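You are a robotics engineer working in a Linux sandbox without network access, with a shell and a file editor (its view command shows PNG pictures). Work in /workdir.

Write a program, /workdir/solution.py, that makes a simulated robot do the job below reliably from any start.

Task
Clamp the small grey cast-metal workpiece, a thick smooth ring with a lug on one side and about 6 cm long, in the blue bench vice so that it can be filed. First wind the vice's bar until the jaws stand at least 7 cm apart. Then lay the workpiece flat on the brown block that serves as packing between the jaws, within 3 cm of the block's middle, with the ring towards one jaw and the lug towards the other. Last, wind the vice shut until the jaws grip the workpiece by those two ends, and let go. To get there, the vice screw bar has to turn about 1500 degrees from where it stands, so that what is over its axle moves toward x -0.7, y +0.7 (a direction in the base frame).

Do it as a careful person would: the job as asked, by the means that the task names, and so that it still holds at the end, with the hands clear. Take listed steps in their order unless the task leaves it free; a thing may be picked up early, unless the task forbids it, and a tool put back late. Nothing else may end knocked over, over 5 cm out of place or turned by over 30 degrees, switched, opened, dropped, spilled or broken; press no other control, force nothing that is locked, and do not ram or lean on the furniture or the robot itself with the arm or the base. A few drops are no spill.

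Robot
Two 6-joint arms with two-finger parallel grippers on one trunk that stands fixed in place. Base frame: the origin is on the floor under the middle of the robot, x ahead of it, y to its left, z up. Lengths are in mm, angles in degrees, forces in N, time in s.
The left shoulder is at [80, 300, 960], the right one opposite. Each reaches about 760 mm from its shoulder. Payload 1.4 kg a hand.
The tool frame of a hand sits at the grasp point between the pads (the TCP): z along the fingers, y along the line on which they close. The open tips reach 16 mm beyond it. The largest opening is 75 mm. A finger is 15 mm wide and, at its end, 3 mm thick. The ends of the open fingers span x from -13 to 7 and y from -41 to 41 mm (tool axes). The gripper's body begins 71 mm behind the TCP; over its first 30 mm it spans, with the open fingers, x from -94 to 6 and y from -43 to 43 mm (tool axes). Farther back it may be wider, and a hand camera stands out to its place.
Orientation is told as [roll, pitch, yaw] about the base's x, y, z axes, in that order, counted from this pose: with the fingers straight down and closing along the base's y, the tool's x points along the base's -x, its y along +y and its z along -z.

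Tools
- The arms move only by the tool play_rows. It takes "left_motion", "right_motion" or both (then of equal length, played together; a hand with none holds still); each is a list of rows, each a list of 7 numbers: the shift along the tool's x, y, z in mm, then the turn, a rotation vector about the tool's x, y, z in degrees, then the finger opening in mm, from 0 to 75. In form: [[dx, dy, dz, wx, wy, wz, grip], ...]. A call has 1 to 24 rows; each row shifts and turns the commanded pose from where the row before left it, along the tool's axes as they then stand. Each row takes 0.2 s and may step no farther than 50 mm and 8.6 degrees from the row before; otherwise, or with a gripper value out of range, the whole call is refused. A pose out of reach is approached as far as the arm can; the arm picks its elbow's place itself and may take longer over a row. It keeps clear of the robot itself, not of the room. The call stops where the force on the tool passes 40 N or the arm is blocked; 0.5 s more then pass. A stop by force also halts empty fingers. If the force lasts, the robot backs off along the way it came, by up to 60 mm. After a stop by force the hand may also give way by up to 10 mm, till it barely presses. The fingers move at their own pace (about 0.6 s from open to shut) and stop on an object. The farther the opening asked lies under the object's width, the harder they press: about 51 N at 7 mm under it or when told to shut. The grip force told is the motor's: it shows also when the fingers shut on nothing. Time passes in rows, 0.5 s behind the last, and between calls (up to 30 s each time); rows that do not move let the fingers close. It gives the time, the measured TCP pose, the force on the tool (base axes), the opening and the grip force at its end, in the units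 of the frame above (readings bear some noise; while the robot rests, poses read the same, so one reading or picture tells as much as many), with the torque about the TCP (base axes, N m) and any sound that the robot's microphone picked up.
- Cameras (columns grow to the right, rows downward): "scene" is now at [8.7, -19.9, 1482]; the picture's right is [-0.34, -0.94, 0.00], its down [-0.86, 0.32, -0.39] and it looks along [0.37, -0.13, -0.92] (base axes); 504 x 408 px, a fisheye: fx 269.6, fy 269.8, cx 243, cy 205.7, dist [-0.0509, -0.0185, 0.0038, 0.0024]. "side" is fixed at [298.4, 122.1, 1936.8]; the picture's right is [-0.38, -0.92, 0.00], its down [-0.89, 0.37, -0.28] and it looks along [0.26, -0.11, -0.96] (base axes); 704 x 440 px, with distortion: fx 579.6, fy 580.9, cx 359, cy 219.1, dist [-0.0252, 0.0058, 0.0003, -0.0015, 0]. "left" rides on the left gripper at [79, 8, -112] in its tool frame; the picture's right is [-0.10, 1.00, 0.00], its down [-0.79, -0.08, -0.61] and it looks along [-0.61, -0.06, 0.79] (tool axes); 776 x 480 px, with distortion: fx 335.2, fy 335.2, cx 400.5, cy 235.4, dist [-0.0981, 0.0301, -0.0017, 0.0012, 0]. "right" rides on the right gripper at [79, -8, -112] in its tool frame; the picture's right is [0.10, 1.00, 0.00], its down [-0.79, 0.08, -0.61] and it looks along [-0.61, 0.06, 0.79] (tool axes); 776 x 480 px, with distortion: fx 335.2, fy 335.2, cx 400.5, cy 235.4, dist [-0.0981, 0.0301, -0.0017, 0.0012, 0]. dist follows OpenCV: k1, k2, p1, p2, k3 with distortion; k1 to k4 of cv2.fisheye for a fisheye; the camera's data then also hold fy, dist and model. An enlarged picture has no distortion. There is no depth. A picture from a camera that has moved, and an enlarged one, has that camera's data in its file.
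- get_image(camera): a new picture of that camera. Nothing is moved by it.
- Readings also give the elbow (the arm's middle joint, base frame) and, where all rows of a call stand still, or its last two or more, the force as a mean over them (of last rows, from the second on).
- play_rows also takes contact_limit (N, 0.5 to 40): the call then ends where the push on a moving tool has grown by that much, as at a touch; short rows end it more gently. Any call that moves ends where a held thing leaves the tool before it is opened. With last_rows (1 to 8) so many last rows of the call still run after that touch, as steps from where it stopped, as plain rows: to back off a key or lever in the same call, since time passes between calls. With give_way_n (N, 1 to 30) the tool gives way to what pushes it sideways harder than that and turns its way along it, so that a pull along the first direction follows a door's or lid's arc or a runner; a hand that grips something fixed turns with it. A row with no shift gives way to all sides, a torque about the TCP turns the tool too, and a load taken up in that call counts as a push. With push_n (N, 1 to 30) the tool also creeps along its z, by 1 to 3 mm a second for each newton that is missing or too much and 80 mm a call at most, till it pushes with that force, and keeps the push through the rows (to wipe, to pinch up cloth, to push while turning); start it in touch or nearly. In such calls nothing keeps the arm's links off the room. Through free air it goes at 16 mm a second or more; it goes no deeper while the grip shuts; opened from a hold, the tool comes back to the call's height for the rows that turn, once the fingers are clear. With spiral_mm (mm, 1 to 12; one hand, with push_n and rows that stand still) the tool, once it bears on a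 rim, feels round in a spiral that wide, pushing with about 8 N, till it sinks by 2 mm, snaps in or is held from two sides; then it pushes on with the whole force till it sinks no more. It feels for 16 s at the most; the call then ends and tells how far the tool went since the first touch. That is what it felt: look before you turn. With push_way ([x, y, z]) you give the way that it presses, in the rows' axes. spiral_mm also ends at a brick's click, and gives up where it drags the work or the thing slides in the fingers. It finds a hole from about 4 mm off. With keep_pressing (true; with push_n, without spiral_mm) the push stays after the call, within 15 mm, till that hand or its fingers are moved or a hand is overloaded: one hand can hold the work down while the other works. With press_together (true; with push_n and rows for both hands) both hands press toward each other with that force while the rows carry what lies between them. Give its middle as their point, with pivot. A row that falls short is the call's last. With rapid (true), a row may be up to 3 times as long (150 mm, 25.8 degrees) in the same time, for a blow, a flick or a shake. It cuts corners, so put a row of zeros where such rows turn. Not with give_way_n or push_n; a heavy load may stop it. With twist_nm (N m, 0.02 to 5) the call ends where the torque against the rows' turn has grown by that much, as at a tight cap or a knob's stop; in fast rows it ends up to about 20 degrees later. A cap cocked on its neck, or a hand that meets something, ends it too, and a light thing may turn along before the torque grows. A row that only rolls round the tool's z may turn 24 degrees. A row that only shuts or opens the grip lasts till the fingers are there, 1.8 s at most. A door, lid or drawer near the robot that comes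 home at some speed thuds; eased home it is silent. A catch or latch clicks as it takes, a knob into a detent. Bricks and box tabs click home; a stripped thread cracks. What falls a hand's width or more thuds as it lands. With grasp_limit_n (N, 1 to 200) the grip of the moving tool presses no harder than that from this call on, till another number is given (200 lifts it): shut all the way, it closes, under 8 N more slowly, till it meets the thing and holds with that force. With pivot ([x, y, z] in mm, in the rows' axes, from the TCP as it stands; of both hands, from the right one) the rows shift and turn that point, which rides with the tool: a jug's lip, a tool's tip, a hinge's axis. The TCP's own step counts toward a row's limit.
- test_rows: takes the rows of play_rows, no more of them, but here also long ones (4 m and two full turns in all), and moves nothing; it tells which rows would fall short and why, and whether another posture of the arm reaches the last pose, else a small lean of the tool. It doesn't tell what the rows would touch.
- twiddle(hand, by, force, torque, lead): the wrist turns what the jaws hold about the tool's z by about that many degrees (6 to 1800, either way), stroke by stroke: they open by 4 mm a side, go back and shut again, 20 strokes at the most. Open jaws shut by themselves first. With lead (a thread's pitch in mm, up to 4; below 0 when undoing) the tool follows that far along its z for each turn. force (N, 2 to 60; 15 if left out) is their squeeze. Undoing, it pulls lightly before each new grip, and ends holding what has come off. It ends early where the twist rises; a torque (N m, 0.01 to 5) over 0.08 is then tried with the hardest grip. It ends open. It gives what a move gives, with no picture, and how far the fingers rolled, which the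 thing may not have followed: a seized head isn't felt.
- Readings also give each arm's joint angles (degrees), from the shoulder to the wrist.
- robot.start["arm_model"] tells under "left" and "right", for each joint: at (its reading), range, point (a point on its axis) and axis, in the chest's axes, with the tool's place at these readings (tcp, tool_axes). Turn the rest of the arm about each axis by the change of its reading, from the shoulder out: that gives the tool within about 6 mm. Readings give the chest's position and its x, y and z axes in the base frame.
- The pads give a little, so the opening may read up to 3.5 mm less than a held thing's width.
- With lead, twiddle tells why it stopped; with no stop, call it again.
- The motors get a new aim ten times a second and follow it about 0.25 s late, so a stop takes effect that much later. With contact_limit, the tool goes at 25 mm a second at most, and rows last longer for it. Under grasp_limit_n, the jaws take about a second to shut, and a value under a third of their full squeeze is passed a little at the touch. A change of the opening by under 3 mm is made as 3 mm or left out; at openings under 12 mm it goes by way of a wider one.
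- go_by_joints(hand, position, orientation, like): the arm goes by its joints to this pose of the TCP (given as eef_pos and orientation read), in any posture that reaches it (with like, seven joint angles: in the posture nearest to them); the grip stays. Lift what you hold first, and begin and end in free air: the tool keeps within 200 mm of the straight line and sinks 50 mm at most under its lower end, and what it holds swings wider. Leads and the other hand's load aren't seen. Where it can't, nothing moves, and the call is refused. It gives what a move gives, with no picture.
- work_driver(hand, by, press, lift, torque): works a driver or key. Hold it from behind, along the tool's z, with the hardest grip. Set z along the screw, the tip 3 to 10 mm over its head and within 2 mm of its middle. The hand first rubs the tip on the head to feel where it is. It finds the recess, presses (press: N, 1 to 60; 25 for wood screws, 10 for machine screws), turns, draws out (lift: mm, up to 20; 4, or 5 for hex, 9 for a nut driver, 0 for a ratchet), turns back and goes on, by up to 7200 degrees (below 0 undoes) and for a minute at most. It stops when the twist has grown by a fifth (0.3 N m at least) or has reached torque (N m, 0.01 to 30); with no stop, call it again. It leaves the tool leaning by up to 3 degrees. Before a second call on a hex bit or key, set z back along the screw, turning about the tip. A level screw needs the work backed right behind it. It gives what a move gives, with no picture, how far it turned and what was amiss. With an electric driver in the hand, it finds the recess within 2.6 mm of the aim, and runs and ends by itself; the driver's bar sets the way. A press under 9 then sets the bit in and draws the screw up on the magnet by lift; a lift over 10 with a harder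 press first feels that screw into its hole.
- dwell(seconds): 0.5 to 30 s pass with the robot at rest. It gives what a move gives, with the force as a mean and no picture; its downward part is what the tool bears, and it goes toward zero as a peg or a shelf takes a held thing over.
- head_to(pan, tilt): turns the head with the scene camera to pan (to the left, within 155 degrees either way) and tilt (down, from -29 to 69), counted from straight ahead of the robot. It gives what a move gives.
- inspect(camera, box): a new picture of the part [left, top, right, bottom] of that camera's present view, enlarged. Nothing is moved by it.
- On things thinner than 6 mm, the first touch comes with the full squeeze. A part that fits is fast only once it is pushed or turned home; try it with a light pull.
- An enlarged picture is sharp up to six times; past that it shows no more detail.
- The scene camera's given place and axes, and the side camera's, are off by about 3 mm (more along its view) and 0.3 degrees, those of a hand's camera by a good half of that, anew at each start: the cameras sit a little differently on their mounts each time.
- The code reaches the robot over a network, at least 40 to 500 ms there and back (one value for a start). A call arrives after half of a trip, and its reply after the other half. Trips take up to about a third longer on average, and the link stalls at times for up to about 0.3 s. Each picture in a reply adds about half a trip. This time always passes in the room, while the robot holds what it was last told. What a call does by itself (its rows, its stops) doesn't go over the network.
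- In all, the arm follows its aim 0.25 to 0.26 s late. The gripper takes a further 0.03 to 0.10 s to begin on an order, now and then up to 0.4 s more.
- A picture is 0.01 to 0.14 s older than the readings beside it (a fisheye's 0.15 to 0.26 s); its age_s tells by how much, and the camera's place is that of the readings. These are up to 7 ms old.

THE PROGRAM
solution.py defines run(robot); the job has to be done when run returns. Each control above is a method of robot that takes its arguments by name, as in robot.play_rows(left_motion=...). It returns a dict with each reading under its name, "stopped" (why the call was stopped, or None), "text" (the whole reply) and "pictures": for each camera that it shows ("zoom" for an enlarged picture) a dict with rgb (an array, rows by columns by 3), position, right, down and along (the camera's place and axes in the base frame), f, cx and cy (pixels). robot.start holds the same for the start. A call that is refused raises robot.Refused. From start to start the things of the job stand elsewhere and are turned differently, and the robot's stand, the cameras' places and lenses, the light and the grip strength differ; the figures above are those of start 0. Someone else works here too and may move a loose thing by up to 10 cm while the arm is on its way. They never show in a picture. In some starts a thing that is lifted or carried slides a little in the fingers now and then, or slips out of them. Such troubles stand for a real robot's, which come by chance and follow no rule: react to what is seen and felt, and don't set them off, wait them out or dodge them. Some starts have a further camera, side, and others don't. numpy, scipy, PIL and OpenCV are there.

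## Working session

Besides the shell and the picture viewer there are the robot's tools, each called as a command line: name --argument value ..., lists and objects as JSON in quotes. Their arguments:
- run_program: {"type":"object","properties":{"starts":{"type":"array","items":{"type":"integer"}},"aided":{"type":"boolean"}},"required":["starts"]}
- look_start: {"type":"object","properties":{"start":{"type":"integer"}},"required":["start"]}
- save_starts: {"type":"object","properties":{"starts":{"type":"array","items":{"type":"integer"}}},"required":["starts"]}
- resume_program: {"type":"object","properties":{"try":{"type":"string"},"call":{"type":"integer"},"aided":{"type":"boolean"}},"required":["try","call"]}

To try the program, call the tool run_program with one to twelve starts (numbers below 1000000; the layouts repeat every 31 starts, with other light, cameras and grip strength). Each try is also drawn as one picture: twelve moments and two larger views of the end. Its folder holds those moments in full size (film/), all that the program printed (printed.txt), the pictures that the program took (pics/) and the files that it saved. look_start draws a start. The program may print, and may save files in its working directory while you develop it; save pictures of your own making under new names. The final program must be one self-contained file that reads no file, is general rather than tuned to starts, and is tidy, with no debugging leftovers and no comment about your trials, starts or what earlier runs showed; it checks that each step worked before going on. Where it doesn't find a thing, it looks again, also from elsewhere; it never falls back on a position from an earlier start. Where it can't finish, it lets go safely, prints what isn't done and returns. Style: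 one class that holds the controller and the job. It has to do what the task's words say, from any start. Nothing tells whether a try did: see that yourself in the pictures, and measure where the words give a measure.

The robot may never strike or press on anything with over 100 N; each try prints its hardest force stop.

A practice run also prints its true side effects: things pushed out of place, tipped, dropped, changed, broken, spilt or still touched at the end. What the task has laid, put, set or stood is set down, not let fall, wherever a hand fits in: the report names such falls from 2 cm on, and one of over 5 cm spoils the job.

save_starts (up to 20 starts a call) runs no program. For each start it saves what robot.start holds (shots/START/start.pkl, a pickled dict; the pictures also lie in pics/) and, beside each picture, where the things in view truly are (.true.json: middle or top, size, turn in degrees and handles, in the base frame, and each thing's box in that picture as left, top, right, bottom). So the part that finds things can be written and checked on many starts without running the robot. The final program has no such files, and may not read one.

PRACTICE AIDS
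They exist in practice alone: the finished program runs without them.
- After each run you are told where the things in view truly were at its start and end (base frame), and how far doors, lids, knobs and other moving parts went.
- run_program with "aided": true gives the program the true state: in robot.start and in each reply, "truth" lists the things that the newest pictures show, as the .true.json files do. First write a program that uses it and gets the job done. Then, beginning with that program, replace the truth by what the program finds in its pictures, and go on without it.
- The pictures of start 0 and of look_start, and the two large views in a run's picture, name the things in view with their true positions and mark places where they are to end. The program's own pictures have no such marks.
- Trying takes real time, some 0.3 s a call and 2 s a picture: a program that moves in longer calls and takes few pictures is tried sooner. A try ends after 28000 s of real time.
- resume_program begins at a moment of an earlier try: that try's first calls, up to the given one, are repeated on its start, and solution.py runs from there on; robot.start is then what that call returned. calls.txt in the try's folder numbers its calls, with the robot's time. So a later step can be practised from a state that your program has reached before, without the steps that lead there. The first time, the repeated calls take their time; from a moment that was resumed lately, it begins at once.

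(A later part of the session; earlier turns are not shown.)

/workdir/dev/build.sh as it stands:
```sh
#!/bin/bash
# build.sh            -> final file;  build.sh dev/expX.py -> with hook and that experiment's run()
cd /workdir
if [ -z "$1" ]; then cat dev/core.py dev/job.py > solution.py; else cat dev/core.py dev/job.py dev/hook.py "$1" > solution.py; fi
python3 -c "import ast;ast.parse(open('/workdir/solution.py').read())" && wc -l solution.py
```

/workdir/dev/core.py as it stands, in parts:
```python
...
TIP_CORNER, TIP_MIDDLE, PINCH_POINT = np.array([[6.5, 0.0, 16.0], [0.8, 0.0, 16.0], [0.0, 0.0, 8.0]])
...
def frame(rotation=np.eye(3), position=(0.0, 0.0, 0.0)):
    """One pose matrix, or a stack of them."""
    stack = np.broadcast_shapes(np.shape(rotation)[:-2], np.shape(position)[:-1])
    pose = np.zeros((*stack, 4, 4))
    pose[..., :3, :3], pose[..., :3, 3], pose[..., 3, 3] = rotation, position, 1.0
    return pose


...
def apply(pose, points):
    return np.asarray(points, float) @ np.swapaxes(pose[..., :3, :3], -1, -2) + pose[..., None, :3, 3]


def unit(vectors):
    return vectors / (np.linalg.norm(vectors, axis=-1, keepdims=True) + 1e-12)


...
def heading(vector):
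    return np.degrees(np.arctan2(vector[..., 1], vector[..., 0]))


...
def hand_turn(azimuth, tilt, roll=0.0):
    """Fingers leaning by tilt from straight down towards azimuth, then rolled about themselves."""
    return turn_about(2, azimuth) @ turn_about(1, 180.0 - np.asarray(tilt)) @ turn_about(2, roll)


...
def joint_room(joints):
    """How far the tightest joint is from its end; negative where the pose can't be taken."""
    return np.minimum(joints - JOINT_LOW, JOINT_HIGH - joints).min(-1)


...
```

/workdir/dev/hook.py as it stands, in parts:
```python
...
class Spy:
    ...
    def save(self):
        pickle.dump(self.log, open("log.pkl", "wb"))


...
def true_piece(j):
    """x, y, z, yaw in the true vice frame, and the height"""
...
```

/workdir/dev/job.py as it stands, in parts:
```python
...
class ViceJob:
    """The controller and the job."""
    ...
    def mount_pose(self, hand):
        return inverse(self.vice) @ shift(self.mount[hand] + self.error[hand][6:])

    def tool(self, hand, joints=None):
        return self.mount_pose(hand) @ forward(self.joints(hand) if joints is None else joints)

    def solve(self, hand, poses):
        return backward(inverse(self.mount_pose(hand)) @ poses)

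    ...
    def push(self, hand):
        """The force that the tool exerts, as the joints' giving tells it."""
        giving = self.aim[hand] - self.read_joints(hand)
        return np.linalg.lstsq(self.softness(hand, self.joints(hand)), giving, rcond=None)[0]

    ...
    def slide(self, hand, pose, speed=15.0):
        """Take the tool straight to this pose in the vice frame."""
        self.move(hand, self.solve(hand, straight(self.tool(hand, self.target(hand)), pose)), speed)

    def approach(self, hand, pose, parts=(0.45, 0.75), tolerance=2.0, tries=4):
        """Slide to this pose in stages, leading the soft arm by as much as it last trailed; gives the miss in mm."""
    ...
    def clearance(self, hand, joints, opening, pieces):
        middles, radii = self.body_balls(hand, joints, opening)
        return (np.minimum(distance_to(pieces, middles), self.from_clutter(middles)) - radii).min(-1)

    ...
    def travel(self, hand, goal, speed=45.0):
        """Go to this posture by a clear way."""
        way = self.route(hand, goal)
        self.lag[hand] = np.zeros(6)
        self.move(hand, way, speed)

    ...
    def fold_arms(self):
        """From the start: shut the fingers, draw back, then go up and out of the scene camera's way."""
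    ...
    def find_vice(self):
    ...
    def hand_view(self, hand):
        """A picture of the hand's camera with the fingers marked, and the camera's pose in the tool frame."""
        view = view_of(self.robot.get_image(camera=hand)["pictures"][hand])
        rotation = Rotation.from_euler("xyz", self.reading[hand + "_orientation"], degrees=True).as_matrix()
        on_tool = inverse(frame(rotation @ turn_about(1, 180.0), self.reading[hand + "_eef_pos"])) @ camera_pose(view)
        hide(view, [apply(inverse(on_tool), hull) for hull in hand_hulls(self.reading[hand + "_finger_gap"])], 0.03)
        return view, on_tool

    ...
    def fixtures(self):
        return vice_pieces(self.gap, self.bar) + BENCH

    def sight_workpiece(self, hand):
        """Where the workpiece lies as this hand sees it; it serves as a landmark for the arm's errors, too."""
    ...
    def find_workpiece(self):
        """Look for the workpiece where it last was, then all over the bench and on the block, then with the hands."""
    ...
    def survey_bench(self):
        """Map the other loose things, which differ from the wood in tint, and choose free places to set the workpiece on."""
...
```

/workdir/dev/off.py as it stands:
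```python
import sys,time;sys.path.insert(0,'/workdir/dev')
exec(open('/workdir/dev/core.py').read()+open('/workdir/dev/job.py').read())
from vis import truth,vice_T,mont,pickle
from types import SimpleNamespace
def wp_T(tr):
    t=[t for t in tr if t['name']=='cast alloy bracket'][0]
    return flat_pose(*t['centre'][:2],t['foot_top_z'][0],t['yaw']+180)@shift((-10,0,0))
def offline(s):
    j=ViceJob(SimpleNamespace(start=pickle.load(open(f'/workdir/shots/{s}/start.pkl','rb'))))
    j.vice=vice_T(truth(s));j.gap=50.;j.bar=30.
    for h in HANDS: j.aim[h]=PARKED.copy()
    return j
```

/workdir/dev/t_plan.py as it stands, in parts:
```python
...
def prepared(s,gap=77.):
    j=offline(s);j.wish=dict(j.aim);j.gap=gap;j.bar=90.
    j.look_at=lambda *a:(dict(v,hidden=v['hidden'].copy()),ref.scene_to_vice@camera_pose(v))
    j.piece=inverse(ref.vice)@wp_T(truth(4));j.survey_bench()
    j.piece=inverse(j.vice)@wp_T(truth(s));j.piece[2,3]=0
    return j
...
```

```bash
cd /workdir/dev && export OMP_NUM_THREADS=1 && cat > t_reach.py <<'E'
from t_plan import *
np.set_printoptions(precision=1,suppress=True,linewidth=200)
for s in (4,5):
    j=prepared(s,52.);j.bar=30.;hand='left';P=j.piece;m=j.mount_pose(hand)[:3,3];out=unit((P[:3,3]-m)*(1,1,0));az=heading(out)
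    print(s,'r',np.hypot(*(P[:3,3]-m)[:2]))
    for roll in (-90,-75,-60,-45,0,30,45,52,60,75,90,105):
        best=None
        A,T,F=np.meshgrid(az+np.arange(-21,22,3.),np.arange(55,82,1.),np.arange(-60,15,1.),indexing='ij')
        R=hand_turn(A,T,np.full(A.shape,roll*1.));tip=np.array([6.5 if abs(roll)<=90 else -5,-3*np.sign(roll),16])
        poses=frame(R,P[:3,3]+F[...,None]*out+(0,0,18)-R@tip)
        q=j.solve(hand,poses);ok=joint_room(q)>.05
        cl=j.clearance(hand,q[ok],0.,j.fixtures());g=cl>2
        if g.any():
            k=np.argmax(F[ok][g]-.01*T[ok][g]);Rk=R[ok][g][k]
            edge=Rk@np.array([0,-np.sign(roll)/3,-1])
            print('  roll',roll,'reach',F[ok][g][k],'az %.0f'%(A[ok][g][k]-az),'tilt',T[ok][g][k],'slope %.2f'%edge[2],'clear %.1f'%cl[g][k],q[ok][g][k])
E
python3 t_reach.py
```

```text
4 r 780.5920915207216
  roll -90 reach 2.0 az 15 tilt 71.0 slope 0.01 clear 2.2 [-14.9  83.8  23.5   2.3 -13.8 -94.8]
  roll -75 reach 2.0 az 12 tilt 74.0 slope -0.03 clear 2.2 [-14.3  84.3  22.7  -0.7 -10.5 -78. ]
  roll -60 reach -5.0 az 12 tilt 73.0 slope 0.02 clear 3.0 [-14.7  82.1  23.6   1.6 -10.9 -63.4]
  roll -45 reach -25.0 az 9 tilt 67.0 slope 0.17 clear 3.7 [-14.5  79.1  22.2  11.9  -7.5 -48.2]
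  roll 0 reach -55.0 az 0 tilt 61.0 slope 0.48 clear 2.1 [-15.3  74.9  23.   21.1  -0.   -0. ]
  roll 30 reach -34.0 az -12 tilt 66.0 slope 0.25 clear 3.0 [-14.5  77.7  22.5  14.4  11.7  35.3]
  roll 45 reach -16.0 az -6 tilt 71.0 slope 0.10 clear 3.0 [-16.9  79.9  24.1   5.    4.2  46.4]
  roll 52 reach -7.0 az -6 tilt 74.0 slope 0.02 clear 4.2 [-17.3  82.2  23.2   0.7   3.9  53.1]
  roll 60 reach 1.0 az -15 tilt 76.0 slope -0.04 clear 3.0 [-15.   84.2  22.2  -1.8  14.8  63.8]
  roll 75 reach 2.0 az -18 tilt 74.0 slope -0.03 clear 2.2 [-14.7  84.1  22.9  -0.1  17.9  80.3]
  roll 90 reach 2.0 az -18 tilt 71.0 slope 0.01 clear 2.2 [-14.9  84.   23.    3.   17.4  96.2]
  roll 105 reach -24.0 az -15 tilt 58.0 slope 0.26 clear 2.6 [-15.   79.2  22.8  20.9  13.  113.3]
5 r 779.3986206835111
  roll -90 reach 1.0 az 21 tilt 70.0 slope 0.03 clear 2.8 [-13.2  84.   22.    5.5 -20.9 -98. ]
  roll -75 reach 3.0 az 12 tilt 74.0 slope -0.03 clear 2.2 [-10.8  84.   23.2  -1.  -10.5 -78. ]
  roll -60 reach -4.0 az 9 tilt 73.0 slope 0.02 clear 3.0 [-10.4  82.8  22.3   2.1  -7.2 -62.2]
  roll -45 reach -24.0 az 9 tilt 67.0 slope 0.17 clear 3.7 [-11.   78.8  22.8  11.6  -7.5 -48.2]
  roll 0 reach -47.0 az 12 tilt 65.0 slope 0.42 clear 2.4 [-14.8  73.9  28.2  13.7 -13.5  -6.4]
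  roll 30 reach -33.0 az -6 tilt 66.0 slope 0.25 clear 3.0 [-12.6  76.9  24.1  13.    4.9  32.2]
  roll 45 reach -23.0 az 6 tilt 71.0 slope 0.10 clear 3.0 [-16.7  81.   21.9   6.4 -10.2  41.5]
  roll 52 reach -21.0 az 9 tilt 74.0 slope 0.02 clear 3.0 [-18.   81.   25.5   0.1 -14.4  47.8]
  roll 60 reach -10.0 az -15 tilt 70.0 slope 0.07 clear 2.5 [-11.8  80.9  23.2   6.6  14.2  65.3]
  roll 75 reach 3.0 az -18 tilt 74.0 slope -0.03 clear 2.2 [-11.2  83.9  23.4  -0.4  17.9  80.3]
  roll 90 reach 3.0 az -18 tilt 71.0 slope 0.01 clear 3.3 [-11.4  83.8  23.5   2.7  17.4  96.2]
  roll 105 reach -23.0 az -15 tilt 58.0 slope 0.26 clear 2.6 [-11.5  79.   23.4  20.6  13.  113.3]
```

```bash
cd /workdir && cat > dev/exp7.py <<'E'


def run(robot):
    spy = Spy(robot)
    j = spy.job = ViceJob(spy)
    try:
        j.fold_arms(); j.find_vice(); j.find_workpiece(); j.survey_bench()
        hand = "left"
        mount = j.mount_pose(hand)[:3, 3]
        out = unit((j.piece[:3, 3] - mount) * (1, 1, 0)); az = heading(out)
        far = np.linalg.norm((j.piece[:3, 3] - mount)[:2]) > 740
        if far:
            R, tip, f0, z0 = hand_turn(az - 16, 68, 90), np.array([0.8, -3.0, 16.0]), -5.0, 18.0
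        else:
            R, tip, f0, z0 = hand_turn(az, 52, 0), TIP_CORNER, -1.0, 12.0
        P = j.piece
        def pose(f, z): return frame(R, P[:3, 3] * (1, 1, 0) + out * f + (0, 0, z) - R @ tip)
        print("joints", j.solve(hand, pose(f0, z0)), j.clearance(hand, j.solve(hand, pose(f0, z0)), 0, j.fixtures()))
        j.travel(hand, j.solve(hand, pose(-70, 55)))
        P = j.sight_workpiece(hand)
        j.approach(hand, pose(f0, 26))
        for f, z in ((f0, 18), (f0, 10), (f0, 2), (f0 - 10, 2), (f0 - 20, 2), (f0 - 35, 2), (f0 - 50, 2), (f0 - 65, 2), (f0 - 65, 45)):
            j.slide(hand, pose(f, z), 6.0)
            if f in (f0, f0 - 35): j.hand_view(hand)
            t = true_piece(j)
            print(f, z, "tip", apply(j.tool(hand), [tip])[0], j.push(hand), "piece", t, "in %.0f" % ((P[:3, 3] - t[:3]) @ out))
    except Exception:
        traceback.print_exc(file=__import__("sys").stdout)
    spy.save()
E
dev/build.sh dev/exp7.py
```

```text
1553 solution.py
```

run_program --starts '[4,21]' --aided true

```text
start 4: the program ran to its end; ended at 36 s after 31 calls; force stops 0; side effects: none; picture: runs/015_start4/film.png
truly, at the start (base frame, mm): vice screw bar middle [475.0, -70.0, 914.0], turned to 3000.0 degrees (shut 0.0, open 200.0); cast alloy bracket middle [806.0, 86.0, 877.0], turned 48.0 degrees; sanding block middle [572.0, -70.0, 945.0], turned -90.0 degrees; front wheel axle middle [630.0, 259.0, 878.0], turned 0.0 degrees; axle nut middle [630.0, 167.0, 878.0], turned 0.0 degrees; vice jaw middle [550.0, -70.0, 938.0], slid to 50.0 (shut 0.0, open 80.0); greasy drive sprocket middle [690.0, 260.0, 873.0], turned -90.0 degrees
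truly, at the end (base frame, mm): vice screw bar middle [475.0, -70.0, 914.0], turned to 3000.0 degrees (shut 0.0, open 200.0); cast alloy bracket middle [806.0, 86.0, 877.0], turned 47.0 degrees; sanding block middle [572.0, -70.0, 945.0], turned -90.0 degrees; axle nut middle [630.0, 167.0, 878.0], turned 0.0 degrees; kitchen scale tare button middle [844.0, 215.0, 887.0], slid to -0.0 (shut 0.0, open 2.0); greasy drive sprocket middle [690.0, 260.0, 873.0], turned -90.0 degrees; front wheel axle middle [630.0, 259.0, 878.0], turned 0.0 degrees; rusty exhaust hanger middle [930.0, 50.0, 885.0], turned -15.0 degrees; kitchen scale middle [930.0, 270.0, 877.0], turned -90.0 degrees; vice jaw middle [550.0, -70.0, 938.0], slid to 50.0 (shut 0.0, open 80.0); bench grinder switch middle [1045.0, -20.0, 896.0], turned to -7.0 degrees (shut -7.0, open 7.0); bench grinder wheels middle [1120.0, -20.0, 993.0], turned to 0.0 degrees (shut 0.0, open 180.0); round engine cover middle [922.0, 514.0, 877.0], turned -70.0 degrees
truly, parts that move: vice screw bar turns from 0 (shut) to 200 (open) degrees: 3000 at the start, 3000 to 3000 on the way, 3000 at the end; vice jaw slides from 0 (shut) to 80 (open) mm: 50 at the start, 50 to 50 on the way, 50 at the end; kitchen scale tare button slides from 0 (shut) to 2 (open) mm: -0 at the start, -0 to -0 on the way, -0 at the end; bench grinder switch turns from -7 (shut) to 7 (open) degrees: -7 at the start, -7 to -7 on the way, -7 at the end; bench grinder wheels turns from 0 (shut) to 180 (open) degrees: 0 at the start, 0 to 0 on the way, 0 at the end
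#10 t=12 find_vice: [591.9, -72.6, 869.4, 0. , 0. , -0.3], 52.4, 30.0
#11 t=12 find_workpiece: [ 216.7, 163.5, 0. , -132.7, 0. ], true, [ 213.7, 163.4, 0. , -132. , 18. , 0. ]
joints [-15.3  79.9  28.3   4.7  15.1  96.3] 7.313077926635742
   hand fit: found 0.00 cam miss [ 0.  0.  0.  0.  0. -0.] tcp miss [0. 0. 0.] sigma [1000. 1000. 1000. 1000. 1000. 1000.]
#14 t=19 sight_vice: left, [0., 0., 0., 0., 0., 0., 0., 0., 0.]
   track: ring 1.00 lug 1.00 [ 5.4 -3.1 -5.6 -2.3  1.   0.4]
#14 t=19 sight_workpiece: [ 219.1, 161.4, -1.2, -133.1, 0. ], true, [ 213.7, 163.4, 0. , -132. , 18. , 0. ], [-0. , -0.4, 0.2, 0.4, 0.1, 2. , -2.8, 1. , 0.6]
#18 t=24 approach: [-3.4, 0.5, -0.1, -0.2, 0. , 0. ], push, [ 4.6, -1.3, -1.8], true, [ 213.7, 163.4, 0. , -132. , 18. , 0. ]
-5.0 18 tip [212.  162.5  19.9] [ 4.4 -1.2 -1.8] piece [ 213.7  163.4    0.  -132.    18.     0. ] in 6
-5.0 10 tip [212.9 161.2  18.4] [ 7.4 -2.1 -2.8] piece [ 213.7  163.4    0.  -132.    18.     0. ] in 6
-5.0 2 tip [216.  160.3  17.9] [ 6.8 -1.9 -2.7] piece [ 214.7  163.4    0.  -132.    18.     0. ] in 5
-15.0 2 tip [212.9 162.3  19.4] [-7.4  2.1  0.3] piece [ 213.7  163.4    0.  -132.    18.     0. ] in 6
-25.0 2 tip [202.7 164.   18.5] [-7.3  2.   0.2] piece [ 213.8  163.3    0.  -133.    18.     0. ] in 6
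-40.0 2 tip [187.1 169.7  12.5] [-5.2  1.3  0.2] piece [ 213.8  163.3    0.  -133.    18.     0. ] in 6
-55.0 2 tip [173.8 172.6  12.1] [-8.   2.   1.3] piece [ 213.8  163.3    0.  -133.    18.     0. ] in 6
-70.0 2 tip [159.5 178.2  11.5] [-7.9  1.8  1.2] piece [ 213.8  163.3    0.  -133.    18.     0. ] in 6
-70.0 45 tip [149.2 180.7  17.7] [-7.7  1.9  3.4] piece [ 213.8  163.3    0.  -133.    18.     0. ] in 6

start 21: the program ran to its end; ended at 39 s after 30 calls; force stops 0; side effects: none; picture: runs/015_start21/film.png
truly, at the start (base frame, mm): vice screw bar middle [425.0, -120.0, 914.0], turned to 3000.0 degrees (shut 0.0, open 200.0); cast alloy bracket middle [717.0, 89.0, 877.0], turned 79.0 degrees; sanding block middle [522.0, -120.0, 945.0], turned -90.0 degrees; front wheel axle middle [580.0, 209.0, 878.0], turned 0.0 degrees; vice jaw middle [500.0, -120.0, 938.0], slid to 50.0 (shut 0.0, open 80.0); axle nut middle [580.0, 117.0, 878.0], turned 0.0 degrees; greasy drive sprocket middle [640.0, 210.0, 873.0], turned -90.0 degrees; kitchen scale tare button middle [794.0, 165.0, 887.0], slid to -0.0 (shut 0.0, open 2.0); red sorting tray middle [770.0, -520.0, 978.0], turned -90.0 degrees
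truly, at the end (base frame, mm): vice screw bar middle [425.0, -120.0, 914.0], turned to 3000.0 degrees (shut 0.0, open 200.0); cast alloy bracket middle [659.0, 105.0, 877.0], turned 83.0 degrees; sanding block middle [522.0, -120.0, 945.0], turned -90.0 degrees; axle nut middle [579.0, 117.0, 878.0], turned 0.0 degrees; greasy drive sprocket middle [640.0, 210.0, 873.0], turned -90.0 degrees; front wheel axle middle [579.0, 209.0, 878.0], turned 0.0 degrees; kitchen scale tare button middle [794.0, 165.0, 887.0], slid to -0.0 (shut 0.0, open 2.0); kitchen scale middle [880.0, 220.0, 877.0], turned -90.0 degrees; rusty exhaust hanger middle [880.0, 0.0, 885.0], turned -15.0 degrees; vice jaw middle [500.0, -120.0, 938.0], slid to 50.0 (shut 0.0, open 80.0); bench grinder switch middle [995.0, -70.0, 896.0], turned to -7.0 degrees (shut -7.0, open 7.0); round engine cover middle [872.0, 464.0, 877.0], turned -70.0 degrees
truly, parts that move: vice screw bar turns from 0 (shut) to 200 (open) degrees: 3000 at the start, 3000 to 3000 on the way, 3000 at the end; vice jaw slides from 0 (shut) to 80 (open) mm: 50 at the start, 50 to 50 on the way, 50 at the end; kitchen scale tare button slides from 0 (shut) to 2 (open) mm: -0 at the start, -0 to -0 on the way, -0 at the end; bench grinder switch turns from -7 (shut) to 7 (open) degrees: -7 at the start, -7 to -7 on the way, -7 at the end; bench grinder wheels turns from 0 (shut) to 180 (open) degrees: 0 at the start, 0 to 0 on the way, 0 at the end
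#10 t=13 find_vice: [ 547.3, -120.2, 865. , 0. , 0. , -0.1], 51.9, 28.5
#11 t=13 find_workpiece: [ 172.1, 220.3, 0. , -101.2, 0. ], true, [ 169.9, 218.8, 0. , -101. , 18. , 0. ]
joints [-16.9  68.9  30.4  28.7  -0.   -0. ] 0.39607173882382085
   hand fit: found 0.76 cam miss [-1.3  3.9  8.5 -2.6 -1.8  1.9] tcp miss [ 1.9 -9.7  9. ] sigma [7.3 5.9 5.2 1.2 1.6 0.5]
#14 t=20 sight_vice: left, [-0.7, -0.3, -0.3, -1.7, -0.2, 2.1, 0.3, -1.1, 0.2]
   track: ring 0.99 lug 0.82 [ 6.2 -5.8 -0.1 -0.   0.2 -2.8]
#14 t=20 sight_workpiece: [ 174.3, 217.6, -0.2, -103.1, 0. ], true, [ 169.9, 218.8, 0. , -101. , 18. , 0. ], [-0.7, -0.6, -0.3, -0.9, -0.9, 1.4, -1.2, -1.2, 0.6]
#17 t=25 approach: [-2.7, -0.6, 0.2, -0.2, -0.3, -0. ], push, [-0.5, -0. , -1.1], true, [ 169.9, 218.8, 0. , -101. , 18. , 0. ]
-1.0 18 tip [174.8 216.9  24.9] [ 0.7 -0.3 -1.9] piece [ 171.9  217.8    0.  -101.    18.     0. ] in 2
-1.0 10 tip [176.1 215.3  23.1] [ 2.1 -0.7 -3. ] piece [ 172.9  216.8    0.  -101.    18.     0. ] in 1
-1.0 2 tip [177.6 216.2  23.9] [ 3.7 -1.3 -4.4] piece [ 172.9  216.8    0.  -101.    18.     0. ] in 1
-11.0 2 tip [179.5 214.   28.9] [-0.3  0.1 -2.8] piece [ 172.9  216.8    0.  -101.    18.     0. ] in 1
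-21.0 2 tip [169.9 216.6  19.7] [-1.8  0.6 -1.1] piece [167.2 216.9   0.  -97.   18.    0. ] in 7
-36.0 2 tip [155.5 220.7  19. ] [-2.4  0.9 -1. ] piece [152.2 221.9   0.  -97.   18.    0. ] in 22
-51.0 2 tip [140.4 225.3  18.2] [-2.5  0.9 -1. ] piece [138.2 226.9   0.  -97.   18.    0. ] in 37
-66.0 2 tip [126.7 229.5  18. ] [-2.5  0.9 -1. ] piece [125.2 230.9   0.  -97.   18.    0. ] in 51
-66.0 45 tip [107.9 235.2  25. ] [-2.5  0.9  2.6] piece [111.2 234.9   0.  -97.   18.    0. ] in 65
```

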